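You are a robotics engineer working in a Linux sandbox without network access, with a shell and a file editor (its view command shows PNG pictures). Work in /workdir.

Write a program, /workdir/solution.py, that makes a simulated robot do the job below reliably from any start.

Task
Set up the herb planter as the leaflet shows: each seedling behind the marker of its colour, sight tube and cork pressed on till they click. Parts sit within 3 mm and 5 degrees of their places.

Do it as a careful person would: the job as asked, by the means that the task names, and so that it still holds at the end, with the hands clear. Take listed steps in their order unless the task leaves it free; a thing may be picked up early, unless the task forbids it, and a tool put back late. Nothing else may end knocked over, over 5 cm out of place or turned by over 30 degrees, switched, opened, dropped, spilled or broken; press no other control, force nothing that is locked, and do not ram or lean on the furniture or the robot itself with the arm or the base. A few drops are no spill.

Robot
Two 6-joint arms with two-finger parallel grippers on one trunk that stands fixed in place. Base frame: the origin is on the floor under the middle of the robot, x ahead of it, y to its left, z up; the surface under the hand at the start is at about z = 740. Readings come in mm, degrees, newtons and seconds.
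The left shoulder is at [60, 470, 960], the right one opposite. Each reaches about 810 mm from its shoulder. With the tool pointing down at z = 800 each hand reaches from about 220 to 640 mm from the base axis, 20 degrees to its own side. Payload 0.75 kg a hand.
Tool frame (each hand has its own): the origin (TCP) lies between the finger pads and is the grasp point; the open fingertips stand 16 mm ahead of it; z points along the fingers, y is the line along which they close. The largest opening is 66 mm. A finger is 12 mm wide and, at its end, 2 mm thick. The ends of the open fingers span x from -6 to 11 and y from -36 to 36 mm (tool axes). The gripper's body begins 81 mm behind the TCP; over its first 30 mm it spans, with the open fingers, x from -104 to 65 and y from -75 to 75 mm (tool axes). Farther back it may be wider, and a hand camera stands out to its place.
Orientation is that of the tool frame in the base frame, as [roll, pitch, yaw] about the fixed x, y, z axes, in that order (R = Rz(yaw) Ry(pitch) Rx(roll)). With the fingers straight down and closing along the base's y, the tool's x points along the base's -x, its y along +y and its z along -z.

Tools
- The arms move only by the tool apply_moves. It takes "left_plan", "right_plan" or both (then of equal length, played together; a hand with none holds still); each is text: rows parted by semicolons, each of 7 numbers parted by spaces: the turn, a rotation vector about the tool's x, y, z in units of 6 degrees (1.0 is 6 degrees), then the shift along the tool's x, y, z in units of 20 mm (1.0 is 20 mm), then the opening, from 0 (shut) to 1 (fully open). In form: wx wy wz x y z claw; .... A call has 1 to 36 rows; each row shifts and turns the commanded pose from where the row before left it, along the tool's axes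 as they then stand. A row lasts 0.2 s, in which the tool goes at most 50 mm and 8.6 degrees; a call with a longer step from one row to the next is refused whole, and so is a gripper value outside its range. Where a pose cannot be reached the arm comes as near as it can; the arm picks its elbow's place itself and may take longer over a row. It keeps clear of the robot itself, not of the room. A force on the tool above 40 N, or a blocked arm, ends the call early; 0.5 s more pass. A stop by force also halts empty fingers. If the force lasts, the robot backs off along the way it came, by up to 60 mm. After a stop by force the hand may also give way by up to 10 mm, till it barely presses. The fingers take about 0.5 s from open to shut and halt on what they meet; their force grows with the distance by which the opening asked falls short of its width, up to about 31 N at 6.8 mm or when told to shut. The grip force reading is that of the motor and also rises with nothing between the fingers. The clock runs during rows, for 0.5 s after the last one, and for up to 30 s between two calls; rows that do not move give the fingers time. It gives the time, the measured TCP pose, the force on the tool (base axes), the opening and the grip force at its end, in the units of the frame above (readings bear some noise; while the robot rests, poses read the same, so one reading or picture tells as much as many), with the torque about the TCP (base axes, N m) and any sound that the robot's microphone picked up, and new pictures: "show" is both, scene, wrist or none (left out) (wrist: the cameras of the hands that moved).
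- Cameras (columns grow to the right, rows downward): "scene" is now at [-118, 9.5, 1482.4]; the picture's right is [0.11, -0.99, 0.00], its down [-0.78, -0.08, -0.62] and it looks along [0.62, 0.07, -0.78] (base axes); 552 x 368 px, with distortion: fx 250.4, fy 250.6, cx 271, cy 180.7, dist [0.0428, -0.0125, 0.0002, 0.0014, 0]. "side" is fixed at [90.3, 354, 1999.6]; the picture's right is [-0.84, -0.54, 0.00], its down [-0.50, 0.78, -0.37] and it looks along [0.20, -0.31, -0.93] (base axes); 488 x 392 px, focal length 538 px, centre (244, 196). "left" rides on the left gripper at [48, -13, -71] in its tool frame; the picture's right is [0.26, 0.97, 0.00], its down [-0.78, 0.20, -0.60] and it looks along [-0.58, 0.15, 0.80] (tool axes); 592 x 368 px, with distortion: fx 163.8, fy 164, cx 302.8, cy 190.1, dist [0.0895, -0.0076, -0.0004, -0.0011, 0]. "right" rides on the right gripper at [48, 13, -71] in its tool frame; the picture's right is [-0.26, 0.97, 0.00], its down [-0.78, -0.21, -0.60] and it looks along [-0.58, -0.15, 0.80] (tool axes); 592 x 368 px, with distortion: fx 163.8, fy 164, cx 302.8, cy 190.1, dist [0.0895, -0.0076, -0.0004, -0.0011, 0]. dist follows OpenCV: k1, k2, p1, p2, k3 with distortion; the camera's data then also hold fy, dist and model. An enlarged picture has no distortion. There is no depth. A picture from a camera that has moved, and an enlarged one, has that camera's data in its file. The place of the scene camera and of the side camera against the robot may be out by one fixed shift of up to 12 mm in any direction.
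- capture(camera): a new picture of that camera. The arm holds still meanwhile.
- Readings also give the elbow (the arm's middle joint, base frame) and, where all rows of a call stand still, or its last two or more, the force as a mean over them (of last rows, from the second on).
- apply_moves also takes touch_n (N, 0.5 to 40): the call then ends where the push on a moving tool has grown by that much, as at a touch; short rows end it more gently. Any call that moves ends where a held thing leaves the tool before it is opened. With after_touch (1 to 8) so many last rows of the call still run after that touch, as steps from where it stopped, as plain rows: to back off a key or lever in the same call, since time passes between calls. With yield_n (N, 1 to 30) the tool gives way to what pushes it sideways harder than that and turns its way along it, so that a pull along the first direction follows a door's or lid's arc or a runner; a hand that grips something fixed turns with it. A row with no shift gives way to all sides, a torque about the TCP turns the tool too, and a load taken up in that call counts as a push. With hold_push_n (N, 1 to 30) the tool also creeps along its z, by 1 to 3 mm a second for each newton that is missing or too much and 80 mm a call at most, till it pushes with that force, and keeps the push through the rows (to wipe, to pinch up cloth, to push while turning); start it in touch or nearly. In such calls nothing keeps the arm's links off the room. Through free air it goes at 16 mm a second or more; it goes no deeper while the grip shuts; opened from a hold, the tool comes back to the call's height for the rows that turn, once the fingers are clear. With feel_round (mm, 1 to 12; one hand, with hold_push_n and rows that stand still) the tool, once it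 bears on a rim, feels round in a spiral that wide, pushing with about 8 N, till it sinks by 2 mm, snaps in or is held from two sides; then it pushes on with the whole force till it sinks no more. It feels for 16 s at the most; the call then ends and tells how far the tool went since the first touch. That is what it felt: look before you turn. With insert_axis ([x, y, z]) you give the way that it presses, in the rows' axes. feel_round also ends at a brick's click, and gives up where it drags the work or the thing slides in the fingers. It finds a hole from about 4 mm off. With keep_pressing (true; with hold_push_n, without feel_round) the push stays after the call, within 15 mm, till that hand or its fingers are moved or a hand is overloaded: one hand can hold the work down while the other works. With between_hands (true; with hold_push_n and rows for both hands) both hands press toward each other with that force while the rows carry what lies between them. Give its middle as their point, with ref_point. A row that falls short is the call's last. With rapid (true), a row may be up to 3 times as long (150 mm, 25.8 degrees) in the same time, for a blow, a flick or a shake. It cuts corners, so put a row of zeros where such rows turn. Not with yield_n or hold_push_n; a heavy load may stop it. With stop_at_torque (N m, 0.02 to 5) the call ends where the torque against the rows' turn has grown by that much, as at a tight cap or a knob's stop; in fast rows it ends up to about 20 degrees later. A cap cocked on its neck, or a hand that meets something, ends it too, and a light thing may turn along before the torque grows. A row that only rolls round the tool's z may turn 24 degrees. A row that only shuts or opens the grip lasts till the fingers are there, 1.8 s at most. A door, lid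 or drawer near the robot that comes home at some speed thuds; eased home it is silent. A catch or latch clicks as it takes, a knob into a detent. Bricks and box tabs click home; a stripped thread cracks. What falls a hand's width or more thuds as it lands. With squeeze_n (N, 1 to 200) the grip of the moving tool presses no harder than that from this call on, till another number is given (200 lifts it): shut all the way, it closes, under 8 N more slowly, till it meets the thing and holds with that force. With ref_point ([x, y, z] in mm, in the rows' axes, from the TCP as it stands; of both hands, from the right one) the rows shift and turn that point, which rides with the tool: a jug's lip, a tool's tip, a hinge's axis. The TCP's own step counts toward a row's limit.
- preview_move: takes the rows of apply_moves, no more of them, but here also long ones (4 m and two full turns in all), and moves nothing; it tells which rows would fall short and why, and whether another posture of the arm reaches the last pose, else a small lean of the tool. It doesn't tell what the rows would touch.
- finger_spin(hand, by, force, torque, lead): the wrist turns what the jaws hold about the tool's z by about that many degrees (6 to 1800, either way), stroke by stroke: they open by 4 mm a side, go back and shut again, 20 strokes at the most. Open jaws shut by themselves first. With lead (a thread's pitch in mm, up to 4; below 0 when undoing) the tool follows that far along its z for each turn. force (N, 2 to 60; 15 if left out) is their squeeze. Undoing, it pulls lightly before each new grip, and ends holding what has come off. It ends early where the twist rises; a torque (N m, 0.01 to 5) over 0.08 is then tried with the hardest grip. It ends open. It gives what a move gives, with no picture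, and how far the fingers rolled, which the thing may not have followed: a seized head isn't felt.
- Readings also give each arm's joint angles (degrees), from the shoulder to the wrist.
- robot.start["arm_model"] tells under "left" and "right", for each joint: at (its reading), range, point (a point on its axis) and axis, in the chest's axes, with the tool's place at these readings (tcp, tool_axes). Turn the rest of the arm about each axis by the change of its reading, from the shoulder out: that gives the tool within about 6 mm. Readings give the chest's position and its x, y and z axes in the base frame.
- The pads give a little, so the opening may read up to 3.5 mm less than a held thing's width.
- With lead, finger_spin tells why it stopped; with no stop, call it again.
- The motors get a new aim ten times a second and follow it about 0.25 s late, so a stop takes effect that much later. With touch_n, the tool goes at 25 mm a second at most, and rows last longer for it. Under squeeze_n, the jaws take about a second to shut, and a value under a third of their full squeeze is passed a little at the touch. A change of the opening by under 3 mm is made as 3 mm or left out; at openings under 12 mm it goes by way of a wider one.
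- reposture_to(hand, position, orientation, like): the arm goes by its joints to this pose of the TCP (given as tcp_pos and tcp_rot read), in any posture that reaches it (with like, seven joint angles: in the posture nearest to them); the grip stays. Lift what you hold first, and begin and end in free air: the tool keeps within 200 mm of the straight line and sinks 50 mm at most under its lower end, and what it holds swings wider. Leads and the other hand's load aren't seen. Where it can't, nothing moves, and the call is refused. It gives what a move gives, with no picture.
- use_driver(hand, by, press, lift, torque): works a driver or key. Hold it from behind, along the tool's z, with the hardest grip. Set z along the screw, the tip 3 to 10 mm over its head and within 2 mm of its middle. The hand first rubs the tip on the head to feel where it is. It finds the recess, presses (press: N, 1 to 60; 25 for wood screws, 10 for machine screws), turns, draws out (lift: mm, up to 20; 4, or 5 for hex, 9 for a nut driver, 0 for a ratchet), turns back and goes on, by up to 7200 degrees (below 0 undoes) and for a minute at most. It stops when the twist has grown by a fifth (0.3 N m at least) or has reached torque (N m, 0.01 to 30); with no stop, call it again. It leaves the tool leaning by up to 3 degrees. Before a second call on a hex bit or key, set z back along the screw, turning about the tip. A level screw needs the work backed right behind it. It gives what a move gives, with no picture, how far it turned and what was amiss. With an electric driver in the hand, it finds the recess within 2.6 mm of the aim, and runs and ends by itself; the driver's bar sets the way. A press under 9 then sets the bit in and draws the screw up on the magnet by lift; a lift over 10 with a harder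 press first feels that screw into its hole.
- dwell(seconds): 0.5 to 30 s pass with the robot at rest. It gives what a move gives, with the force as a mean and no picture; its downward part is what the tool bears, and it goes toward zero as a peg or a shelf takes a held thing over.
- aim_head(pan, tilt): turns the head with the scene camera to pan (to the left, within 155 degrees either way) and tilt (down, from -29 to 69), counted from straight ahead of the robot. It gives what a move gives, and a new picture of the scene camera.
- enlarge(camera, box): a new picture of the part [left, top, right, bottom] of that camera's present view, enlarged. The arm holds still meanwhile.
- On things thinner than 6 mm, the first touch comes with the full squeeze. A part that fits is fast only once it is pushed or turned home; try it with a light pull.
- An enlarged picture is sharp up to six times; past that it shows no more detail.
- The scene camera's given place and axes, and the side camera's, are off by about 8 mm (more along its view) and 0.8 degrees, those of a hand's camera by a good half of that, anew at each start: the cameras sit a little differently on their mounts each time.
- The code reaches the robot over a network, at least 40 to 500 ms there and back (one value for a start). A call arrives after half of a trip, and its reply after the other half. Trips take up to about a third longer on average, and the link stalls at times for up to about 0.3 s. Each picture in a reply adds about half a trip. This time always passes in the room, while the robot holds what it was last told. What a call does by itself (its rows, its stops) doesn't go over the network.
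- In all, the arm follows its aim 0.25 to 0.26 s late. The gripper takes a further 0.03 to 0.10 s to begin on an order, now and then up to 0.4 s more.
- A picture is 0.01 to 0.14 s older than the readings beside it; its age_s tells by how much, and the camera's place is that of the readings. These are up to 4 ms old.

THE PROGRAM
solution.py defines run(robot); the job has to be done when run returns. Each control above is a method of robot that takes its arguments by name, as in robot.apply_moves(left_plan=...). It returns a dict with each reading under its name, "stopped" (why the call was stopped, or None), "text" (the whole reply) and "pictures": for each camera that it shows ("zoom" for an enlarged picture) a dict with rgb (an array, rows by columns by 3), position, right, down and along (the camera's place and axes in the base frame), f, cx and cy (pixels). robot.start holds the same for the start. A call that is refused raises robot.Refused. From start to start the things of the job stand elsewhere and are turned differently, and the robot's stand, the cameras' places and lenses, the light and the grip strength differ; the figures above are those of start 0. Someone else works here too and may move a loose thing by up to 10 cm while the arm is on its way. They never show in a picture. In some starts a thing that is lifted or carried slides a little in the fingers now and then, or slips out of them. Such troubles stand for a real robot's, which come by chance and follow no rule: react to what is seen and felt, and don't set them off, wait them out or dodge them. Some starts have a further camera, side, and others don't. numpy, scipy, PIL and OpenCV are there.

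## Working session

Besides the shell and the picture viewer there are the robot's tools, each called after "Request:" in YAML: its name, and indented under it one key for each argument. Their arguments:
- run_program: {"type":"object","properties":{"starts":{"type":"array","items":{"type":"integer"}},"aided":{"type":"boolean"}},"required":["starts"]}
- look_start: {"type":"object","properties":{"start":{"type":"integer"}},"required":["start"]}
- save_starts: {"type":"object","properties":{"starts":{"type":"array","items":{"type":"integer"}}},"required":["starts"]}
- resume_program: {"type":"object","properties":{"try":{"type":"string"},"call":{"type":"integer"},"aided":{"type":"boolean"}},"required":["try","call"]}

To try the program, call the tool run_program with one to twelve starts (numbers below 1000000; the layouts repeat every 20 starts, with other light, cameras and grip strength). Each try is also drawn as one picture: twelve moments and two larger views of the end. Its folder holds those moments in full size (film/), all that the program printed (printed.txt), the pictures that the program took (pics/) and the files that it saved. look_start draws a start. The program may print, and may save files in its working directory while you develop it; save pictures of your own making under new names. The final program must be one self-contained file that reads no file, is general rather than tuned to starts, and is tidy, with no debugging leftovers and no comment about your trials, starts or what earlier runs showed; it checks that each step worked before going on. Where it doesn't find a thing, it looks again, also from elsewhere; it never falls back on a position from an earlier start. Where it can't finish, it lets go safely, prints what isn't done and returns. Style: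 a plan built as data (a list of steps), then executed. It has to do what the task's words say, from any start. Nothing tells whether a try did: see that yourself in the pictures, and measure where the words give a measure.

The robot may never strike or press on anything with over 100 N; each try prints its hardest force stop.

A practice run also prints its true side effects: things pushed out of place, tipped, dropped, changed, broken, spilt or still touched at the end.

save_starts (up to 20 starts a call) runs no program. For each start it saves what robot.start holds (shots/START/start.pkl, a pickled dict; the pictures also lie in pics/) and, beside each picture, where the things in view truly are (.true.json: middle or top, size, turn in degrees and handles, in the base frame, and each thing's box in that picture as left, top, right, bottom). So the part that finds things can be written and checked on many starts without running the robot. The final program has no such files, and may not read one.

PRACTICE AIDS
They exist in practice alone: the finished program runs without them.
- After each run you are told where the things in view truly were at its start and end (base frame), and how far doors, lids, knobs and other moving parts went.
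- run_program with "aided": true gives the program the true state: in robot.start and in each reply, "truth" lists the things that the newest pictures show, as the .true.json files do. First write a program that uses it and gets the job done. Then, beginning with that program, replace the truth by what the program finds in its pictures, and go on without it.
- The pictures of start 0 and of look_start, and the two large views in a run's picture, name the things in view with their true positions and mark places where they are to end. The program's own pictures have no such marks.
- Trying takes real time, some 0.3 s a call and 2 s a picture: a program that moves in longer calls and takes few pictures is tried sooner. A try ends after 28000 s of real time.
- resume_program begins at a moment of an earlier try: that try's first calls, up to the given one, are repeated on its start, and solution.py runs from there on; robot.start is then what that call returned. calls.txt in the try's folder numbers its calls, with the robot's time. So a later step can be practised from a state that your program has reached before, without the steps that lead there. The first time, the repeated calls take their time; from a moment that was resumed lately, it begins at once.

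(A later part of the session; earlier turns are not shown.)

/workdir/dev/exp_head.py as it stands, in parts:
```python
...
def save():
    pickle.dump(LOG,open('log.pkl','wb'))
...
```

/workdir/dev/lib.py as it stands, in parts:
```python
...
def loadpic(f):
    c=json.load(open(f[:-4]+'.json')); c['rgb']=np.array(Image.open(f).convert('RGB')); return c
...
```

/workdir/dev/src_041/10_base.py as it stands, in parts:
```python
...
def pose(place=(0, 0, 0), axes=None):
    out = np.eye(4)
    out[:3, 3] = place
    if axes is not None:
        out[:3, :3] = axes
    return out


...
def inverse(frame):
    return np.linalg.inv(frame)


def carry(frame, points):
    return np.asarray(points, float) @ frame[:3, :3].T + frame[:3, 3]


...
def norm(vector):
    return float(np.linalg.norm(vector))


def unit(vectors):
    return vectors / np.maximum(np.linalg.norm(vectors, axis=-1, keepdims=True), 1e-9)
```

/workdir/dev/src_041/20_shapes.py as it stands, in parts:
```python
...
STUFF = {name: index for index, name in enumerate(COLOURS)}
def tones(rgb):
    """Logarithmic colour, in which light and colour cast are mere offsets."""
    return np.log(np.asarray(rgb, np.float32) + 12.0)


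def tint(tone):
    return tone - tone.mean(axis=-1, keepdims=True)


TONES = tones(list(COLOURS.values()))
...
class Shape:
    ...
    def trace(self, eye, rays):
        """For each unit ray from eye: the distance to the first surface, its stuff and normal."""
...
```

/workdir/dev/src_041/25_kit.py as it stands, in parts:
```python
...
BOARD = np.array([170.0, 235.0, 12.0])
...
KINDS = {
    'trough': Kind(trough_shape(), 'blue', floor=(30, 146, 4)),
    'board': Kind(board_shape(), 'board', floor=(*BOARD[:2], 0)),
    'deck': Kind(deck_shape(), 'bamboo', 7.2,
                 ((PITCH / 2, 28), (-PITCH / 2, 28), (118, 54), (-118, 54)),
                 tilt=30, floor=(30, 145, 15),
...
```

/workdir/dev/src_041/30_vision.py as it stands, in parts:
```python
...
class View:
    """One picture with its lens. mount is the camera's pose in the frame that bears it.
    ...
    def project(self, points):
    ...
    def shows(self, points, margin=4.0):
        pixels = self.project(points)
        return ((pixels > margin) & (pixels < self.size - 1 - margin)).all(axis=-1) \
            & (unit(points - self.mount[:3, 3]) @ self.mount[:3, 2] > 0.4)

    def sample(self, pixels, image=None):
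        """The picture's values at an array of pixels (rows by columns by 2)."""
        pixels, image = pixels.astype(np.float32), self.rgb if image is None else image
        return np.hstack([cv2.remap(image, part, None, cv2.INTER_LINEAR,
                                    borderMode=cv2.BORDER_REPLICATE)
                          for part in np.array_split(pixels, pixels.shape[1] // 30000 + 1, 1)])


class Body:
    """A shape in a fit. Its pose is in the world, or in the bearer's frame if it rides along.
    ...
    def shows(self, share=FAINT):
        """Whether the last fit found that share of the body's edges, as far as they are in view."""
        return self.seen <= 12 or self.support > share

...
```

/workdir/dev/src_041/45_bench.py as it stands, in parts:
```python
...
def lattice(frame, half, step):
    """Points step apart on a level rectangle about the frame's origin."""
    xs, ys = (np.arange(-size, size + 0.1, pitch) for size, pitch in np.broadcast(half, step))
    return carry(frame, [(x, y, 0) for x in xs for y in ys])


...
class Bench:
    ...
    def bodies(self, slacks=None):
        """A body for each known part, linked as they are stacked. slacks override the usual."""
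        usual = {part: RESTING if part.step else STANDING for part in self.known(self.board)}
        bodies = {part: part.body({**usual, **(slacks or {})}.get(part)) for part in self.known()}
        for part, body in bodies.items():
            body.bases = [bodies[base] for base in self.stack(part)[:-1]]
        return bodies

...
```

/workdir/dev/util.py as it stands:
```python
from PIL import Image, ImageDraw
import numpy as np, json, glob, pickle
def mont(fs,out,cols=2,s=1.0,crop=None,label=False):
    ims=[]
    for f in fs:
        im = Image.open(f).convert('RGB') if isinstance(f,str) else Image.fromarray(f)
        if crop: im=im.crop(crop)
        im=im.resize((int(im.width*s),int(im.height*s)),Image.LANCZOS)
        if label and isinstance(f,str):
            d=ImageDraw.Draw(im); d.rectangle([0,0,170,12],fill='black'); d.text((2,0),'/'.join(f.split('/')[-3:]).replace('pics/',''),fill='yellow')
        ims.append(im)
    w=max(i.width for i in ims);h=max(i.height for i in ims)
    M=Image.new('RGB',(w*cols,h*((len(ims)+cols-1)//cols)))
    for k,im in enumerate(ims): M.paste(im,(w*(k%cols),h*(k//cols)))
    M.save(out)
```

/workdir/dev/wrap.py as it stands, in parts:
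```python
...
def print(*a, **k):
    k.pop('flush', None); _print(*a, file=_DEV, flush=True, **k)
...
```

```bash
cd /workdir; cat src/30_vision.py
```

```text
# ---------------------------------------------------------------------------------- vision

# Shares of a thing's edges that a picture has to show.
FAINT, SHOWN, FOUND, SURE = 0.45, 0.6, 0.66, 0.8


class View:
    """One picture with its lens. mount is the camera's pose in the frame that bears it.

    drift is how that frame has moved since the first of the pictures that are fitted together.
    """

    def __init__(self, picture, mount=None):
        self.rgb = np.asarray(picture['rgb'])[:, :, :3].astype(np.float32)
        self.size = np.array(self.rgb.shape[1::-1])
        self.focal = np.array([picture['f'], picture.get('fy') or picture['f']], float)
        self.centre = np.array([picture['cx'], picture['cy']], float) - 0.5
        self.dist = np.zeros(5) if picture.get('dist') is None else np.array(picture['dist'], float)
        left, _, right = np.linalg.svd(np.c_[picture['right'], picture['down'], picture['along']])
        self.given = pose(picture['position'], left @ right)
        self.mount, self.drift = np.eye(4) if mount is None else mount, np.eye(4)

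    def project(self, points):
        points = carry(inverse(self.mount), points)
        depth = np.maximum(points[..., 2], 1e-3)
        x, y = points[..., 0] / depth, points[..., 1] / depth
        k1, k2, p1, p2, k3 = self.dist
        rr = np.minimum(x * x + y * y, 5.0)
        gain = 1 + rr * (k1 + rr * (k2 + rr * k3))
        bent = np.stack([x * gain + 2 * p1 * x * y + p2 * (rr + 2 * x * x),
                         y * gain + p1 * (rr + 2 * y * y) + 2 * p2 * x * y], axis=-1)
        return bent * self.focal + self.centre

    def slopes(self, points):
        """How the pixels of points move with the points: an array of 2 x 3 matrices."""
        pixels = self.project(points)
        return np.stack([(self.project(points + 0.01 * way) - pixels) / 0.01
                         for way in np.eye(3)], axis=-1)

    def shows(self, points, margin=4.0):
        pixels = self.project(points)
        return ((pixels > margin) & (pixels < self.size - 1 - margin)).all(axis=-1) \
            & (unit(points - self.mount[:3, 3]) @ self.mount[:3, 2] > 0.4)

    def sample(self, pixels, image=None):
        """The picture's values at an array of pixels (rows by columns by 2)."""
        pixels, image = pixels.astype(np.float32), self.rgb if image is None else image
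        return np.hstack([cv2.remap(image, part, None, cv2.INTER_LINEAR,
                                    borderMode=cv2.BORDER_REPLICATE)
                          for part in np.array_split(pixels, pixels.shape[1] // 30000 + 1, 1)])


class Body:
    """A shape in a fit. Its pose is in the world, or in the bearer's frame if it rides along.

    slack holds how far the pose may be off (3 shifts, 3 turns about the pivot); a body without
    it is fixed. A body moves along with each of its bases. One that is not used only hides others.
    """

    def __init__(self, shape, frame, slack=None, rides=False, used=True, pivot=(0, 0, 0)):
        self.shape, self.pose, self.pivot = shape, frame, pose(pivot)
        self.start = frame @ self.pivot
        self.slack = None if slack is None else np.array(slack, float)
        self.rides, self.used, self.bases = rides, used, []
        self.seen, self.support = 0, 0.0

    def shows(self, share=FAINT):
        """Whether the last fit found that share of the body's edges, as far as they are in view."""
        return self.seen <= 12 or self.support > share

    def before(self, bearer):
        return self.pose if self.rides else inverse(bearer) @ self.pose

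    def way_back(self):
        return step_between(self.pose @ self.pivot, self.start)


def trace(bodies, bearer, eye, rays, ground):
    """The distance, stuff and normal of what each ray meets first, in the bearer's frame."""
    depth, stuff = np.full(len(rays), np.inf), np.full(len(rays), STUFF[ground])
    normal = np.zeros((len(rays), 3))
    for body in bodies:
        frame = body.before(bearer)
        t, kind, facing = body.shape.trace(carry(inverse(frame), eye), rays @ frame[:3, :3])
        first = t < depth
        depth[first], stuff[first] = t[first], kind[first]
        normal[first] = facing[first] @ frame[:3, :3].T
    return depth, stuff, normal * -np.sign((normal * rays).sum(axis=1, keepdims=True))


def likeness(got, sides, leeway):
    """How well the tints on the two sides of edges agree with the stuffs expected there."""
    wanted = tint(TONES[sides])[:, :, None]
    sheen = tint(TONES[STUFF['board']]) - wanted
    share = (((got - wanted) * sheen).sum(axis=-1, keepdims=True)
             / ((sheen ** 2).sum(axis=-1, keepdims=True) + 1e-3)).clip(-0.5, 0.75)
    wanted = wanted + GLOSS[sides][:, :, None, None] * share * sheen
    change = wanted[1] - wanted[0]
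    error = np.linalg.norm(got[1] - got[0] - change, axis=-1)
    return np.exp(-0.5 * (error / (0.13 + 0.4 * np.linalg.norm(change, axis=-1))) ** 2
                  - 0.5 * ((got - wanted) ** 2).sum(axis=(0, 3)) / leeway ** 2)


class Probes:
    """The visible edge points of the bodies in one view, and the colour steps found across them."""

    SPACING = 3.0
    CHOICES = 4

    def __init__(self, view, bearer, bodies, ground='table'):
        self.view, eye, bearer = view, view.mount[:3, 3], bearer @ view.drift
        rows = [np.zeros((0, 11))]
        for index, body in enumerate(bodies):
            frame = body.before(bearer)
            curves = body.shape.edges(carry(inverse(frame), eye)) if body.used else []
            if not curves:
                continue
            local, tangent = (np.vstack(part) for part in zip(*curves))
            number = np.repeat(np.arange(len(curves)), [len(curve[0]) for curve in curves])
            points = carry(frame, local)
            steps = np.linalg.norm(np.diff(view.project(points), axis=0, prepend=0), axis=1)
            run = np.cumsum(steps.clip(0, self.SPACING)) // self.SPACING
            keep = view.shows(points) & (np.diff(run, prepend=-1) > 0)
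            rows.append(np.c_[local, points, tangent @ frame[:3, :3].T,
                              0 * number + index, number][keep])
        rows = np.vstack(rows)
        points, tangent = rows[:, 3:6], rows[:, 6:9]
        length = np.linalg.norm(points - eye, axis=1)
        across = unit(np.cross(points - eye, tangent))
        slopes = view.slopes(points)
        normal = unit(np.einsum('nij,nj->ni', slopes, tangent))[:, ::-1] * (1, -1)
        gain = np.einsum('ni,nij,nj->n', normal, slopes, across)
        normal *= np.sign(gain)[:, None]
        pixel_wide = across / np.maximum(np.abs(gain), 1e-3)[:, None]
        offsets = (0, -1.3, 1.3, -4, 4)
        rays = unit(np.vstack([points - eye + k * pixel_wide for k in offsets]))
        depth, stuff, facing = (part.reshape(len(offsets), len(rows), *part.shape[1:])
                                for part in trace(bodies, bearer, eye, rays, ground))
        front = depth < length - 1.5
        keep = ~front[0] | (~(front[1] & front[2]) & (np.abs(depth[0] - length) < 6))
        keep &= (stuff != STUFF['unknown']).all(axis=0)
        keep &= (stuff[1] != stuff[2]) | ((facing[1] * facing[2]).sum(axis=1) < 0.8) \
            | (np.abs(np.minimum(depth[1], 1e4) - np.minimum(depth[2], 1e4)) > 12)
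        self.local, self.sides = rows[keep, :3], stuff[1:3, keep]
        self.body, self.edge = rows[keep, 9].astype(int), (rows[keep, 9:] @ (1000, 1)).astype(int)
        self.say = np.bincount(self.edge)[self.edge].clip(3) ** -0.5
        self.normal, self.pixel = normal[keep], view.project(points[keep])
        self.gain = np.abs(gain[keep])
        self.found, self.merit = np.zeros((2, len(self.pixel), self.CHOICES))

    def search(self, reach):
        """Finds the colour steps within reach pixels, and rates them by the colours expected."""
        if not len(self.pixel):
            return
        run = np.arange(-reach - 3.5, reach + 3.6, 0.5)
        line = self.pixel[:, None] + run[:, None] * self.normal[:, None]
        along = self.normal[:, None, ::-1] * (1, -1)
        rgb = sum(self.view.sample(line + k * along) for k in (-1.2, 0, 1.2)) / 3
        rgb = cv2.GaussianBlur(rgb, (7, 1), 1.0)
        tone = tones(rgb)
        merit = likeness(tint(np.stack([tone[:, 1:-9], tone[:, 9:-1]])), self.sides, 0.4)
        strength = np.linalg.norm(tone[:, 6:-4] - tone[:, 4:-6], axis=-1)
        merit *= strength ** 2 / (strength ** 2 + 0.09 ** 2)
        rise = np.linalg.norm(rgb[:, 6:-4] - rgb[:, 4:-6], axis=-1)
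        low, peak, high = rise[:, :-2], rise[:, 1:-1], rise[:, 2:]
        merit = merit[:, 1:-1] * ((peak >= low) & (peak > high))
        place = run[6:-6] + 0.25 * (high - low) / np.maximum(2 * peak - low - high, 1e-6)
        best = np.argsort(-merit, axis=1)[:, :self.CHOICES]
        self.merit = np.take_along_axis(merit, best, axis=1)
        self.found = np.where(self.merit > 0, np.take_along_axis(place, best, axis=1), 0.0)

    def match(self, moved, blur, some=slice(None)):
        """Each probe's way to its likeliest step and its trust, were the model moved so far."""
        miss = self.found[some] - moved[..., None]
        weight = self.merit[some] * np.exp(-0.5 * (miss / blur) ** 2)
        total = weight.sum(axis=-1)
        return (weight * miss).sum(axis=-1) / (total + 1e-9), total / (total + 0.15)

    def weights(self, trust, scale):
        """The probes' weights. Those on one edge share its errors, so they count as few."""
        shared = np.bincount(self.edge, trust)[self.edge] / 2.5
        return trust / (0.2 * scale + shared * ((0.15 * self.gain) ** 2 + (0.15 * scale) ** 2))

    def slopes(self, bearer, bodies, loose):
        """How the probes move across their edges with each unknown, and how far they have moved."""
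        rows, bearer = np.zeros((len(self.pixel), 6 + 6 * len(loose))), bearer @ self.view.drift
        outer, points = np.zeros((2, len(self.pixel), 3))
        for index in np.unique(self.body):
            mine = self.body == index
            outer[mine] = carry(bodies[index].pose, self.local[mine])
            points[mine] = carry(bodies[index].before(bearer), self.local[mine])
        moved = ((self.view.project(points) - self.pixel) * self.normal).sum(axis=1)
        pulls = np.einsum('ni,nij->nj', self.normal, self.view.slopes(points))
        for index in np.unique(self.body):
            body, mine = bodies[index], self.body == index
            pull = pulls[mine] if body.rides else pulls[mine] @ bearer[:3, :3].T

            def about(frame):
                return np.c_[pull, np.radians(np.cross(outer[mine] - frame[:3, 3], pull))]

            if not body.rides:
                rows[mine, :6] = -about(bearer)
            for number, mover in enumerate(loose, 1):
                if mover is body or mover in body.bases:
                    rows[mine, 6 * number:6 * number + 6] = about(mover.pose @ mover.pivot)
        return rows, moved

    def best_guess(self, rows, moved, slack, reach):
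        """The step of six unknowns, among random ones in their slack, that most edges favour."""
        some = np.flatnonzero(rows.any(axis=1))
        some = some[::len(some) // 300 + 1]
        random, best = np.random.default_rng(0), np.zeros(6)
        for width in (1.2, 0.5, 0.25) if len(some) else ():
            steps = best + np.vstack([np.zeros(6), random.normal(size=(700, 6))]) * slack * width
            blur = max(1.2, reach * width / 7)
            trust = self.match(moved[some] + steps @ rows[some].T, blur, some)[1]
            cost = ((steps / np.maximum(slack, 1e-3)) ** 2).sum(axis=1)
            best = steps[np.argmax(np.average(trust, 1, self.say[some]) - 0.003 * cost)]
        return best


class Fit:
    """Fits the pose of a camera's bearer, and of the bodies that have slack, to pictures."""

    def __init__(self, bearer, slack, bodies):
        self.start, self.bearer, self.bodies = bearer, bearer, bodies
        self.loose = [body for body in bodies if body.slack is not None]
        self.slacks = np.array([slack] + [body.slack for body in self.loose], float).clip(1e-3)
        self.doubt, self.support = np.diag(self.slacks[0] ** 2), 0.0

    def way_back(self):
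        """The steps that lead each pose back to where it started."""
        return np.array([step_between(self.bearer, self.start)]
                        + [body.way_back() for body in self.loose])

    def nudge(self, steps):
        self.bearer = nudged(self.bearer, steps[0])
        for mover, step in zip(self.loose, steps[1:]):
            change = nudged(mover.pose @ mover.pivot, step) @ inverse(mover.pose @ mover.pivot)
            mover.pose = change @ mover.pose
            for body in self.bodies:
                if mover in body.bases:
                    body.pose, body.start = change @ body.pose, change @ body.start

    def run(self, views, reaches):
        """Runs a round for each of the reaches, which are search ranges in the first view's pixels.

        A first reach of 7 or more begins with a wide search. Each body is told the share of its
        edges that the views show.
        """
        scales = [min(view.focal[0] / views[0].focal[0], 3.0) for view in views]
        for number, reach in enumerate(reaches):
            probes = [Probes(view, self.bearer, self.bodies) for view in views]
            for probe, scale in zip(probes, scales):
                probe.search(np.ceil(reach * scale))
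            if number == 0 and reach >= 7:
                self._leap(probes[0], reach)
            for blur in np.geomspace(min(reach / 2.5, 3.0), max(reach / 12, 0.7), 4):
                self._improve(probes, scales, blur)
        return self

    def _leap(self, probe, reach):
        for index in np.flatnonzero(self.slacks.max(axis=1) > 1):
            rows, moved = probe.slopes(self.bearer, self.bodies, self.loose)
            steps = np.zeros(self.slacks.shape)
            steps[index] = probe.best_guess(rows[:, 6 * index:6 * index + 6], moved,
                                            self.slacks[index], reach)
            self.nudge(steps)

    def _improve(self, probes, scales, blur):
        matrix = np.diag(self.slacks.ravel() ** -2)
        vector, tally = matrix @ self.way_back().ravel(), np.zeros((len(self.bodies), 3))
        for probe, scale in zip(probes, scales):
            rows, moved = probe.slopes(self.bearer, self.bodies, self.loose)
            miss, trust = probe.match(moved, blur * np.sqrt(scale))
            weight = probe.weights(trust, scale)
            matrix += rows.T @ (rows * weight[:, None])
            vector += rows.T @ (miss * weight)
            np.add.at(tally, probe.body, np.c_[trust >= 0, probe.say, probe.say * (trust > 0.45)])
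        self.nudge(np.linalg.solve(matrix, vector).reshape(-1, 6))
        self.doubt = np.linalg.inv(matrix)[:6, :6]
        for body, (seen, total, found) in zip(self.bodies, tally):
            body.seen, body.support = int(seen), found / max(total, 1e-3)
        _, total, found = tally[[not body.rides for body in self.bodies]].sum(axis=0)
        self.support = found / max(total, 5)


def scan(view, camera, shape, attitudes, places, step, each=40):
    """Poses of a shape, best first, whose outline shows the right colours in the view.

    Each of the attitudes (poses about the origin) is tried at each of the places, step mm apart,
    and gives that many poses.
    """
    if not len(places):
        return []
    middle, found = places.mean(axis=0), []
    wide = 0.8 * step * view.focal[0] / norm(middle - (camera @ view.mount)[:3, 3])
    tints = tint(tones(cv2.GaussianBlur(view.rgb, (0, 0), 0.4 * wide)))
    for attitude in attitudes:
        probes = Probes(view, camera, [Body(shape, pose(middle) @ attitude)], 'board')
        outline = np.flatnonzero(probes.sides[0] != probes.sides[1])
        spots, score = places, [0.0]
        for count, kept in ((9, len(places) // 30 + 40), (60, each)) if len(outline) else ():
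            some = outline[np.linspace(0, len(outline) - 1, count).astype(int)]
            pixels = view.project(carry(inverse(camera @ view.drift),
                                        carry(attitude, probes.local[some])[:, None] + spots))
            got = np.stack([view.sample(pixels + k * probes.normal[some, None], tints)
                            for k in (-wide, wide)])
            contrast = ((got[1] - got[0]) ** 2).sum(axis=-1)
            score = (likeness(got, probes.sides[:, some], 0.25)
                     * contrast / (contrast + 0.05 ** 2)).mean(axis=0)
            order = np.argsort(-score)[:kept]
            spots, score = spots[order], score[order]
        found += [(value, pose(spot) @ attitude) for value, spot in zip(score, spots)]
    return sorted(found, key=lambda entry: -entry[0])


@dataclass
class Patch:
    """A patch of colour: a view that shows nothing else, and points just before what it hides."""
    view: View
    points: np.ndarray
    size: int

    @property
    def middle(self):
        return np.median(self.points, axis=0)


def patches(view, camera, bodies, colour):
    """The largest patches of a colour that the bodies do not explain, in an enlarged view."""
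    eye, seen = view.mount[:3, 3], tint(tones(view.rgb[::2, ::2]))
    pixels = np.dstack(np.meshgrid(*(np.arange(0, size, 2) for size in view.size)))
    rays = np.insert((pixels - view.centre) / view.focal, 2, 1, axis=2) @ view.mount[:3, :3].T
    rays = unit(rays).reshape(-1, 3)
    depth, behind, _ = trace(bodies, camera, eye, rays, 'table')
    eye, rays = carry(camera, eye), rays @ camera[:3, :3].T
    points = eye + rays * (np.minimum(depth, (TABLE - eye[2]) / rays[:, 2]) - 10)[:, None]
    usual, modelled = tint(TONES[behind]).reshape(seen.shape), behind != STUFF['unknown']
    seen -= np.median((seen - usual).reshape(-1, 3)[modelled], axis=0)
    odds = np.linalg.norm(seen - usual, axis=2) \
        - np.linalg.norm(seen - tint(TONES[STUFF[colour]]), axis=2)
    mask = ((odds > 0.1) & modelled.reshape(odds.shape)).astype(np.uint8)
    labels = cv2.connectedComponents(cv2.morphologyEx(mask, cv2.MORPH_OPEN, np.ones((3, 3))))[1]
    for label in 1 + np.argsort(-np.bincount(labels.ravel())[1:])[:12]:
        blank, patch = copy(view), labels == label
        blank.rgb = cv2.resize(np.float32(np.where(patch[..., None], COLOURS[colour],
                                                   COLOURS['board'])), view.size.tolist())
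        yield Patch(blank, points[patch.ravel()][::patch.sum() // 150 + 1], patch.sum())


# The straight edges of a finger's outline, with y counted from its tip's inner face.
FINGER_EDGES = [((-4.0, 0.4, 12.7), (-23.9, 5.9, -43.4), 24),
                ((7.3, 3.8, 13.8), (12.6, 14.2, -11.0), 14),
                ((-0.9, 0.1, 16.0), (5.0, 0.1, 16.0), 5)]


def finger_points(points, gap):
    """Points of one finger, as they lie on each of the two at this opening."""
    return [(np.asarray(points, float) + (0, gap / 2, 0)) * (1, sign, 1) for sign in (1, -1)]


def find_mount(given, shots):
    """The hand camera's pose in the tool frame, from the dark outline of the fingers.

    Each shot is a view and the fingers' opening in it. Also returns how sharp the outline is.
    """
    line = np.vstack([np.linspace(a, b, count) for a, b, count in FINGER_EDGES])
    ahead = np.vstack([np.tile(np.subtract(b, a), (count, 1)) for a, b, count in FINGER_EDGES])
    brights = [cv2.GaussianBlur(view.rgb.max(axis=2), (0, 0), 0.8) for view, _ in shots]

    def outline(step, offset=0.0):
        pixels = []
        for view, gap in shots:
            view.mount = nudged(given, step)
            pixels.append(view.project(np.vstack(finger_points(line + offset, gap))))
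        return np.array(pixels)

    def across(pixels, run):
        return np.array([view.sample(points[:, None] + run[:, None] * normal[:, None], bright)
                         for (view, _), bright, points, normal
                         in zip(shots, brights, pixels, normals)])

    step = np.zeros(6)
    normals = unit(outline(step, 0.01 * ahead) - outline(step))[..., ::-1] * (1, -1)
    normals *= np.sign(((outline(step) - outline(step, (6, 3, -5) - line)) * normals).sum(
        axis=-1, keepdims=True))
    shifts, score = np.mgrid[-16:16.1:1.0, -12:12.1:1.0, -18:18.1:1.5].reshape(3, -1).T, 0
    for (view, gap), bright, normal in zip(shots, brights, normals):
        pixels = view.project(np.vstack(finger_points(line, gap)) - shifts[:, None])
        outside, inside = (tones(view.sample(pixels + k * normal, bright)) for k in (3, -3))
        score = score + (outside - inside).clip(-0.3, 0.5).mean(axis=1)
    step[:3] = shifts[score.argmax()]
    prior = 1 / np.array([7, 7, 7, 0.35, 0.35, 0.35]) ** 2
    for reach in (6, 4, 3, 3, 3):
        pixels, run = outline(step), np.arange(-reach, reach + 0.01, 0.25)
        level = across(pixels, run).reshape(-1, len(run))
        rise = (level[:, 4:] - level[:, :-4]) * np.exp(-0.5 * (run[2:-2] / reach) ** 2)
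        miss = run[2:-2][rise.argmax(axis=1)]
        weight = (rise.max(axis=1) / 15).clip(0, 1) / (1 + (miss * 5 / reach) ** 2)
        rows = np.array([((outline(step + 0.01 * way) - pixels) * normals).sum(axis=-1).ravel()
                         for way in np.eye(6)]).T / 0.01
        step = step + np.linalg.solve(
            rows.T @ (rows * weight[:, None]) / len(shots) + np.diag(prior),
            rows.T @ (miss * weight) / len(shots) - prior * step)
    return nudged(given, step), np.percentile(weight.reshape(-1, len(line)).mean(axis=0), 25)


def finger_masks(gap):
    """Rough solids round the fingers, which hide what lies behind them."""
    blade = [(x, y, 16.5) for x in (-3.3, 7.4) for y in (-0.2, 3.2)] \
        + [(x, y, -50) for x in (-27, 19) for y in (6.0, 30)]
    bulge = [(x, y, z) for x, z in ((8, -34), (28, -48), (28, -58), (-28, -80), (15, -80))
             for y in (5.5, 35 - 0.4 * abs(x))]
    shape = Shape()
    for points in finger_points(blade, gap) + finger_points(bulge, gap):
        shape.hull('unknown', points)
    return Body(shape, np.eye(4), rides=True, used=False)
```

```bash
cd /workdir; python3 - <<'E'
from PIL import Image
d='runs/042_start351/pics/'
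ims=[Image.open(d+n) for n in ('007_zoom.png','011_left.png','013_left.png','016_left.png')]
W=Image.new('RGB',(1184,736))
for i,m in enumerate(ims): W.paste(m.resize((592,368)),(592*(i%2),368*(i//2)))
W.save('dev/o.png')
E
head -20 runs/042_start351/calls.txt | cut -c1-150; grep -h "calibrated" runs/04[02]*/dev.txt | awk '!s[$0]++' | grep -v "\-0\. " | cut -c1-120
```

```text
1 2.9 s apply_moves
2 5.9 s apply_moves
3 7.3 s aim_head
4 8.7 s enlarge
5 10.8 s capture
6 11.1 s enlarge
7 11.5 s enlarge
8 40.3 s apply_moves
9 40.5 s capture
10 43.0 s apply_moves
11 43.3 s capture
12 45.8 s apply_moves
13 46.0 s capture
14 56.9 s apply_moves
15 57.1 s capture
16 57.4 s enlarge
17 57.8 s enlarge
18 64.3 s apply_moves
19 64.6 s capture
20 67.2 s apply_moves
#13 calibrated left [ 53.1  -6.7 -68.6] 0.67 true-read [-13.7 -18.2   2.   -2.2   0.5   2. ]
#20 calibrated right [ 44.4  11.7 -63.5] 0.76 true-read [-13.7 -18.5  -0.8  -1.7  -0.6  -0.7]
#13 calibrated left [ 43.2 -11.5 -71.4] 0.69 true-read [-0.1  2.5  1.  -2.1  0.4  3. ]
#13 calibrated left [ 44.5 -15.5 -72.2] 0.74 true-read [ 0.6  2.4  1.9 -2.   0.6  2.6]
#20 calibrated right [ 47.1  11.5 -73.6] 0.70 true-read [ 0.9  1.9 -0.1 -1.8 -0.6 -0.2]
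#13 calibrated left [ 44.9 -15.1 -70. ] 0.73 true-read [ -4.7 -19.7   1.6  -2.1   0.3   2. ]
#20 calibrated right [ 42.2  14.3 -68.7] 0.63 true-read [ -5.5 -19.9  -0.7  -1.8  -0.5  -0.6]
#13 calibrated left [ 49.1  -7.8 -77.8] 0.75 true-read [-13.4  -4.5   1.6  -2.2   0.4   2.4]
#20 calibrated right [ 41.7  12.8 -64.6] 0.73 true-read [-12.8  -5.   -1.1  -1.7  -0.3  -0.2]
#13 calibrated left [ 46.3 -12.9 -66.7] 0.74 true-read [ 6.7  0.6  1.2 -2.   0.3  3.1]
#20 calibrated right [ 49.   11.4 -74.3] 0.61 true-read [ 8.9  0.6 -1.  -1.9 -0.9  0.3]
#13 calibrated left [ 53.7  -9.9 -75. ] 0.61 true-read [ 6.5  0.7 -0.6  2.4 -1.4 -1.6]
#20 calibrated right [ 42.4  14.  -70.1] 0.58 true-read [ 1.7  9.6  2.8 -1.9 -3.7  3.8]
#13 calibrated left [ 47.3 -12.3 -73. ] 0.69 true-read [-4.4  6.6 -1.   5.  -2.1 -2.7]
#20 calibrated right [ 49.2  16.6 -68.1] 0.63 true-read [-5.5 -0.9 -1.4 -0.7  1.  -1.4]
#13 calibrated left [ 49.1 -16.7 -67.8] 0.69 true-read [-13.   -4.1  -0.3   1.2  -1.7  -1.2]
#20 calibrated right [ 47.5  12.2 -66.8] 0.66 true-read [-12.5   0.7   0.6   0.4  -1.2   1. ]
#13 calibrated left [ 47.8 -11.5 -72.1] 0.70 true-read [-12.2  -8.7   2.3   0.2  -3.    1.6]
#20 calibrated right [ 46.3   9.5 -67.8] 0.60 true-read [-6.  -9.5 -3.3  0.4  1.7 -2. ]
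#13 calibrated left [ 40.7 -13.8 -68.9] 0.74 true-read [ 1.9 -2.7  1.1  0.8 -1.9  0.4]
#20 calibrated right [ 46.8  10.8 -73.5] 0.67 true-read [ 8.3 -4.1 -2.6 -1.9  1.3 -0.4]
#13 calibrated left [ 51.6 -13.1 -76.5] 0.74 true-read [-9.3 11.   2.5 -5.4  1.5  4.2]
#20 calibrated right [ 46.7  17.2 -69.5] 0.64 true-read [-0.6  9.8  0.5  1.6  2.1 -1.6]
#20 calibrated right [ 46.6  14.7 -69.2] 0.64 true-read [12.3 -8.3 -1.1  0.9  1.9 -3.3]
#13 calibrated left [ 39.5 -14.5 -64.4] 0.70 true-read [-7.4  4.2  1.3  0.7 -2.1  1.1]
#20 calibrated right [ 42.1  13.9 -61.3] 0.65 true-read [ 1.6  2.6 -2.9 -2.4  1.7  0.4]
#13 calibrated left [ 49.2 -14.9 -73.9] 0.68 true-read [ -6.  -11.5   3.4  -5.3   1.6   3.8]
#20 calibrated right [ 47.1  12.  -69.6] 0.59 true-read [  3.5 -12.7   0.1   1.8   1.7  -1.5]
#13 calibrated left [ 46.1 -14.8 -73.1] 0.73 true-read [-9.6 -4.2  0.6  3.4 -2.8 -3.6]
#20 calibrated right [ 49.7  12.7 -70.8] 0.64 true-read [-7.2 -9.3 -2.7 -0.6  2.2 -2. ]
#13 calibrated left [ 50.   -9.8 -70.2] 0.69 true-read [ 6.5 -7.2 -0.8  0.8  1.2  0.6]
#20 calibrated right [ 47.5  15.7 -68.4] 0.52 true-read [  3.4 -15.8  -0.7   0.9   1.9  -3.1]
```

View /workdir/dev/o.png

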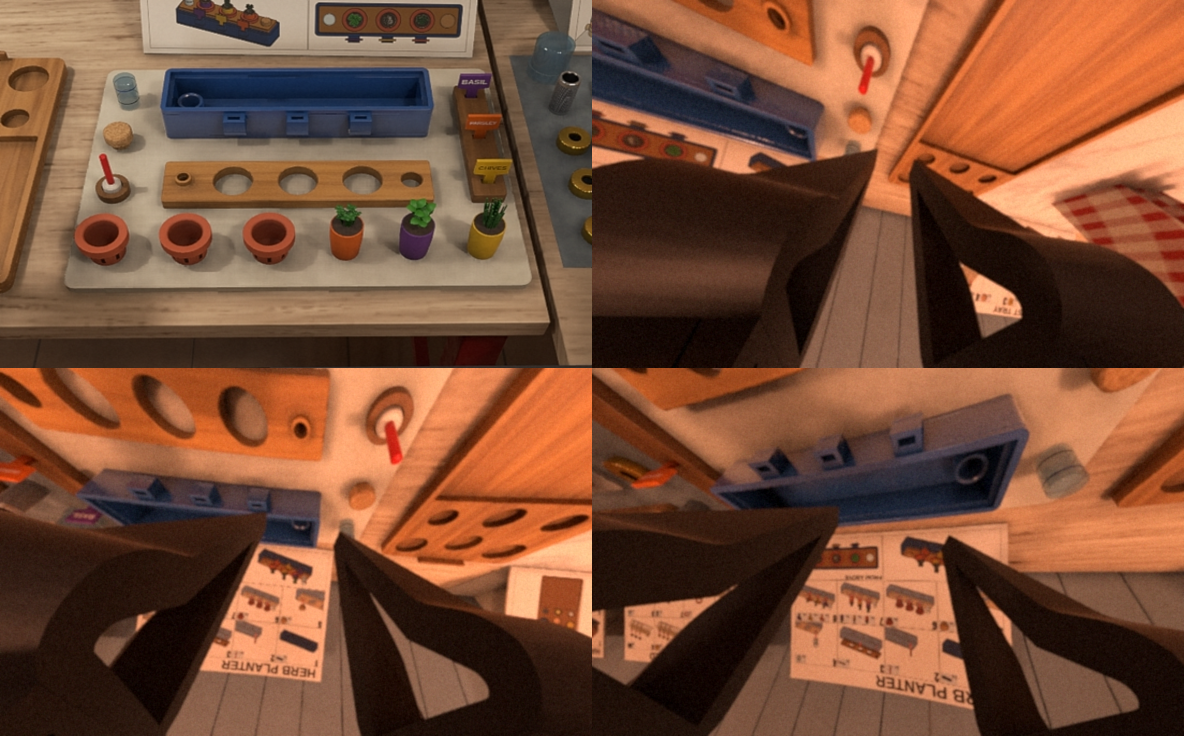

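```bash
cd /workdir; sed -n 1,60p src/20_shapes.py; cat dev/lib.py; ls shots | wc -l; ls shots | head -100 | tr '\n' ' '; ls runs | wc -l; df -h . | tail -1; nproc
```

```text
# ---------------------------------------------------------------------------------- shapes

COLOURS = {
    'board': (205, 180, 155), 'blue': (52, 78, 128), 'bamboo': (196, 128, 64),
    'clay': (200, 86, 58), 'walnut': (135, 84, 50), 'cork': (205, 148, 92),
    'red': (225, 48, 40), 'white': (225, 200, 185), 'glass': (150, 150, 148),
    'purple': (100, 44, 105), 'yellow': (200, 148, 30), 'orange': (205, 80, 26),
    'soil': (84, 60, 48), 'ink': (40, 38, 34),
    'table': (205, 160, 122), 'unknown': (128, 128, 128),
}
STUFF = {name: index for index, name in enumerate(COLOURS)}


def tones(rgb):
    """Logarithmic colour, in which light and colour cast are mere offsets."""
    return np.log(np.asarray(rgb, np.float32) + 12.0)


def tint(tone):
    return tone - tone.mean(axis=-1, keepdims=True)


TONES = tones(list(COLOURS.values()))
GLOSS = np.array([name in ('blue', 'purple', 'yellow', 'orange', 'red') for name in COLOURS])


class Shape:
    """The surfaces of a thing, to trace rays and gaps, and the edges that pictures show of it."""

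    def __init__(self):
        self.bands, self.blocks, self.limbs, self.curves = [], [], [], []
        self.corners = np.zeros((0, 3))

    def lathe(self, stuff, profile, rings=(), limbs=(), at=(0, 0)):
        """A turned surface; rings and limbs number the profile's points and spans that show."""
        for index, ((r0, z0), (r1, z1)) in enumerate(zip(profile, profile[1:])):
            self.bands.append((*at, r0, z0, r1, z1, STUFF[stuff]))
            if index in limbs:
                self.limbs.append((*at, r0, z0, r1, z1))
        for index in rings:
            self.ring(*profile[index], at)
        radius, heights = max(r for r, _ in profile), [z for _, z in profile]
        self._extend([at[0] - radius, at[1] - radius, min(heights)],
                     [at[0] + radius, at[1] + radius, max(heights)])
        return self

    def hull(self, stuff, points, holes=()):
        """A convex solid, with upright holes (x, y, radius) through it."""
        planes = np.unique(np.round(ConvexHull(points).equations, 6), axis=0)
        self.blocks.append((planes, STUFF[stuff], holes))
        self._extend(*points)
        return self

    def box(self, stuff, xs, ys, zs, holes=()):
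        return self.hull(stuff, [(x, y, z) for x in xs for y in ys for z in zs], holes)

    def ring(self, radius, height, at=(0, 0)):
        angle = np.linspace(0, 2 * np.pi, max(24, int(radius * 8)), endpoint=False)
        cos, sin = np.cos(angle), np.sin(angle)
        self.curves.append((np.c_[at[0] + radius * cos, at[1] + radius * sin, 0 * cos + height],
import glob, json, pickle, sys, os
import numpy as np
from PIL import Image
sys.path.insert(0,'/workdir/dev')
from util import mont
np.set_printoptions(precision=2, suppress=True, linewidth=200)
for f in sorted(glob.glob('/workdir/src/[1-8]*.py')):
    exec(compile(open(f).read(),f,'exec'),globals())
def loadpic(f):
    c=json.load(open(f[:-4]+'.json')); c['rgb']=np.array(Image.open(f).convert('RGB')); return c
def draw(view,camera,bodies,s=2,reach=3):
    im=cv2.resize(view.rgb.astype(np.uint8),None,fx=s,fy=s,interpolation=cv2.INTER_CUBIC)
    p=Probes(view,camera,bodies); p.search(reach)
    miss,trust=p.match(np.zeros(len(p.pixel)),1.0)
    for u,t in zip(p.pixel,trust):
        x,y=(u+0.5)*s-0.5
        cv2.circle(im,(int(round(x*16)),int(round(y*16))),14,(0,255,0) if t>0.45 else (255,0,255),-1,cv2.LINE_AA,4)
    return im
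def tcp(o,side): return pose(o[side+'_tcp_pos'],Rotation.from_euler('xyz',o[side+'_tcp_rot'],degrees=True).as_matrix())
20
0 1 10 11 12 13 14 15 16 17 18 19 2 3 4 5 6 7 8 9 169
/dev/vda        252G   14G   68G  17% /
2
```

```bash
cd /workdir/dev; cat > t84.py <<'E'
from lib import *
SH={**dict.fromkeys((0,1,2,4,5,7,15,17),(0,0)),**dict.fromkeys((3,9,13),(0,-50)),14:(0,-100),18:(0,-100),8:(50,-50),16:(50,-50),11:(50,0),19:(50,0),10:(50,50),12:(50,50),6:(100,50)}
def layout(n):
    s=np.r_[SH[n%20],0]; P=lambda x,y: pose(np.array([x,y,752.])+s)
    B=lambda k,x,y: Body(KINDS[k].shape,P(x,y))
    return [B('board',430,-5),B('trough',510,-5),B('deck',394,-5),B('pot',305,190),B('pot',305,107),B('pot',305,24),B('basil seedling',305,-123),B('chives seedling',305,-193),B('parsley seedling',305,-53),B('tube',535,195),B('cork',465,197),B('float',390,195)]
def cast(view,bodies,masks):
    pts=lattice(bodies[0].pose,BOARD[:2]-15,8); eye=view.given[:3,3]
    loc=carry(inverse(view.given),pts); ok=view.shows(loc)
    st=trace(bodies,np.eye(4),eye,unit(pts-eye),'table')[1]
    ok&=st==STUFF['board']
    if ok.sum()<30: return None
    rgb=view.sample(view.project(loc[ok])[None])[0]; t=tones(rgb); b=t.mean(1)
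    keep=b>np.percentile(b,70)-0.25
    return np.median(tint(t[keep]),0)-tint(TONES[0]),np.median(rgb[keep],0),keep.sum()
if __name__=='__main__':
    seen={}
    for d in sorted(glob.glob('/workdir/runs/*_start*')):
        n=int(d.split('start')[-1].split('_')[0]) if d.split('start')[-1].split('_')[0].isdigit() else None
        if n is None or n in seen or not os.path.exists(d+'/pics/000_left.png'): continue
        r=[]
        for c in ('scene','left','right'):
            v=View(loadpic(d+'/pics/000_%s.png'%c)); r.append(cast(v,layout(n),()))
        seen[n]=r
    pickle.dump(seen,open('cast.pkl','wb'))
    for i,c in enumerate(('scene','left','right')):
        X=[(n,*r[i]) for n,r in seen.items() if r[i]]
        A=np.array([x[1] for x in X]); print(c,len(X),'mean',A.mean(0),'sd',A.std(0))
        for j in np.argsort(-np.linalg.norm(A,axis=1))[:10]: print('   ',X[j])
        print('   bright',np.percentile([x[2].mean() for x in X],[0,5,50,95,100]))
E
python3 t84.py
```

```text
scene 123 mean [ 0.03  0.01 -0.03] sd [0.02 0.01 0.02]
    (123, array([ 0.09, -0.01, -0.08], dtype=float32), array([139.77, 106.84,  84.91], dtype=float32), np.int64(619))
    (210, array([ 0.08, -0.  , -0.08], dtype=float32), array([141.15, 111.91,  88.1 ], dtype=float32), np.int64(592))
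    (250, array([ 0.07,  0.01, -0.08], dtype=float32), array([159.71, 128.27,  99.93], dtype=float32), np.int64(569))
    (228, array([ 0.07,  0.01, -0.08], dtype=float32), array([144.34, 115.67,  89.81], dtype=float32), np.int64(670))
    (248, array([ 0.06,  0.01, -0.07], dtype=float32), array([154.12, 124.7 ,  98.64], dtype=float32), np.int64(553))
    (62, array([ 0.06,  0.01, -0.07], dtype=float32), array([189.21, 149.21, 118.21], dtype=float32), np.int64(610))
    (108, array([ 0.06,  0.01, -0.07], dtype=float32), array([146.6 , 117.59,  92.38], dtype=float32), np.int64(645))
    (144, array([ 0.07, -0.  , -0.06], dtype=float32), array([141.73, 113.53,  91.16], dtype=float32), np.int64(613))
    (430, array([ 0.07, -0.01, -0.06], dtype=float32), array([130.6 , 103.44,  86.21], dtype=float32), np.int64(591))
    (140, array([ 0.06,  0.  , -0.06], dtype=float32), array([141.08, 107.1 ,  84.08], dtype=float32), np.int64(696))
   bright [ 93.23 108.16 125.85 157.64 193.29]
left 123 mean [ 0.03  0.01 -0.03] sd [0.04 0.01 0.03]
    (351, array([ 0.28, -0.03, -0.25], dtype=float32), array([180.35, 110.16,  74.16], dtype=float32), np.int64(574))
    (420, array([ 0.09,  0.  , -0.09], dtype=float32), array([190.09, 142.46, 111.89], dtype=float32), np.int64(542))
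    (366, array([ 0.09, -0.01, -0.08], dtype=float32), array([165.37, 126.7 , 101.99], dtype=float32), np.int64(568))
    (23, array([-0.09,  0.02,  0.07], dtype=float32), array([141.95, 137.11, 124.31], dtype=float32), np.int64(467))
    (108, array([ 0.07,  0.  , -0.08], dtype=float32), array([158.52, 127.56, 100.91], dtype=float32), np.int64(565))
    (220, array([ 0.07,  0.  , -0.07], dtype=float32), array([163.38, 129.9 , 103.95], dtype=float32), np.int64(452))
    (130, array([ 0.07,  0.01, -0.07], dtype=float32), array([148.84, 121.5 ,  94.72], dtype=float32), np.int64(439))
    (161, array([ 0.07,  0.01, -0.07], dtype=float32), array([171.41, 128.06, 100.72], dtype=float32), np.int64(547))
    (223, array([ 0.06,  0.02, -0.07], dtype=float32), array([158.97, 132.29, 103.31], dtype=float32), np.int64(500))
    (142, array([ 0.05,  0.01, -0.07], dtype=float32), array([139.  , 116.27,  91.92], dtype=float32), np.int64(537))
   bright [ 97.75 103.87 131.53 160.69 178.9 ]
right 123 mean [ 0.03  0.01 -0.03] sd [0.02 0.01 0.02]
    (220, array([ 0.08,  0.02, -0.1 ], dtype=float32), array([169.87, 138.74, 105.68], dtype=float32), np.int64(607))
    (343, array([ 0.08,  0.  , -0.08], dtype=float32), array([124.77,  91.56,  73.67], dtype=float32), np.int64(533))
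    (338, array([ 0.07,  0.  , -0.08], dtype=float32), array([178.18, 139.51, 109.74], dtype=float32), np.int64(534))
    (412, array([ 0.07, -0.  , -0.07], dtype=float32), array([145.76, 109.07,  86.19], dtype=float32), np.int64(482))
    (171, array([ 0.06,  0.02, -0.08], dtype=float32), array([154.1 , 128.23,  98.25], dtype=float32), np.int64(479))
    (257, array([ 0.07, -0.01, -0.06], dtype=float32), array([144.74, 115.42,  92.93], dtype=float32), np.int64(538))
    (160, array([ 0.07, -0.  , -0.07], dtype=float32), array([160.16, 128.61, 102.21], dtype=float32), np.int64(535))
    (266, array([ 0.06,  0.  , -0.07], dtype=float32), array([189.51, 151.  , 121.43], dtype=float32), np.int64(467))
    (174, array([ 0.06,  0.  , -0.06], dtype=float32), array([166.62, 128.45, 100.72], dtype=float32), np.int64(624))
    (114, array([ 0.06,  0.01, -0.06], dtype=float32), array([161.62, 127.58, 101.38], dtype=float32), np.int64(565))
   bright [ 87.96 103.95 126.86 154.29 166.91]
```

Request:
save_starts:
  starts: [1000,1001,1002,1003,1004,1005,1006,1007,1008,1009,1010,1011,1012,1013,1014,1015,1016,1017,1018,1019]

```text
shots/1000: start.pkl, pics/000_scene.true.json, pics/000_right.true.json, pics/000_left.true.json, pics/000_side.true.json
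shots/1001: start.pkl, pics/000_scene.true.json, pics/000_right.true.json, pics/000_left.true.json, pics/000_side.true.json
shots/1002: start.pkl, pics/000_scene.true.json, pics/000_right.true.json, pics/000_left.true.json, pics/000_side.true.json
shots/1003: start.pkl, pics/000_scene.true.json, pics/000_right.true.json, pics/000_left.true.json, pics/000_side.true.json
shots/1004: start.pkl, pics/000_scene.true.json, pics/000_right.true.json, pics/000_left.true.json, pics/000_side.true.json
shots/1005: start.pkl, pics/000_scene.true.json, pics/000_right.true.json, pics/000_left.true.json, pics/000_side.true.json
shots/1006: start.pkl, pics/000_scene.true.json, pics/000_right.true.json, pics/000_left.true.json, pics/000_side.true.json
shots/1007: start.pkl, pics/000_scene.true.json, pics/000_right.true.json, pics/000_left.true.json, pics/000_side.true.json
shots/1008: start.pkl, pics/000_scene.true.json, pics/000_right.true.json, pics/000_left.true.json, pics/000_side.true.json
shots/1009: start.pkl, pics/000_scene.true.json, pics/000_right.true.json, pics/000_left.true.json, pics/000_side.true.json
shots/1010: start.pkl, pics/000_scene.true.json, pics/000_right.true.json, pics/000_left.true.json, pics/000_side.true.json
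shots/1011: start.pkl, pics/000_scene.true.json, pics/000_right.true.json, pics/000_left.true.json, pics/000_side.true.json
shots/1012: start.pkl, pics/000_scene.true.json, pics/000_right.true.json, pics/000_left.true.json, pics/000_side.true.json
shots/1013: start.pkl, pics/000_scene.true.json, pics/000_right.true.json, pics/000_left.true.json, pics/000_side.true.json
shots/1014: start.pkl, pics/000_scene.true.json, pics/000_right.true.json, pics/000_left.true.json, pics/000_side.true.json
shots/1015: start.pkl, pics/000_scene.true.json, pics/000_right.true.json, pics/000_left.true.json, pics/000_side.true.json
shots/1016: start.pkl, pics/000_scene.true.json, pics/000_right.true.json, pics/000_left.true.json, pics/000_side.true.json
shots/1017: start.pkl, pics/000_scene.true.json, pics/000_right.true.json, pics/000_left.true.json, pics/000_side.true.json
shots/1018: start.pkl, pics/000_scene.true.json, pics/000_right.true.json, pics/000_left.true.json, pics/000_side.true.json
shots/1019: start.pkl, pics/000_scene.true.json, pics/000_right.true.json, pics/000_left.true.json, pics/000_side.true.json
```

```bash
cd /workdir; python3 - <<'E'
from PIL import Image
import glob
a='runs/042_start351/pics/000_'; b=glob.glob('runs/*_start23/pics/')[0]+'000_'
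ims=[Image.open(p+n+'.png') for p in (a,b) for n in ('scene','left','right')]
W=Image.new('RGB',(1500,620))
for i,m in enumerate(ims): W.paste(m.resize((500,310)),(500*(i%3),310*(i//3)))
W.save('dev/o.png')
E
cat runs/042_start351/pics/000_left.json; cat runs/042_start351/pics/000_right.json; ls shots/1000 shots/1000/pics
```

```text
{"position": [284.9, 103.1, 1106.9], "right": [-0.2522, 0.9676, 0.0131], "down": [0.7826, 0.1959, 0.5909], "along": [0.5692, 0.1593, -0.8066], "f": 163.8, "cx": 302.8, "cy": 190.1, "fy": 164.0, "dist": [0.0895, -0.0076, -0.0004, -0.0011, 0], "model": "radial", "age_s": 0.052}{"position": [345.6, -125.2, 1045.9], "right": [0.2504, 0.9681, -0.0161], "down": [0.7834, -0.1929, 0.5909], "along": [0.5688, -0.1606, -0.8066], "f": 163.8, "cx": 302.8, "cy": 190.1, "fy": 164.0, "dist": [0.0895, -0.0076, -0.0004, -0.0011, 0], "model": "radial", "age_s": 0.037}shots/1000:
pics
start.pkl

shots/1000/pics:
000_left.json
000_left.png
000_left.true.json
000_right.json
000_right.png
000_right.true.json
000_scene.json
000_scene.png
000_scene.true.json
000_side.json
000_side.png
000_side.true.json
```

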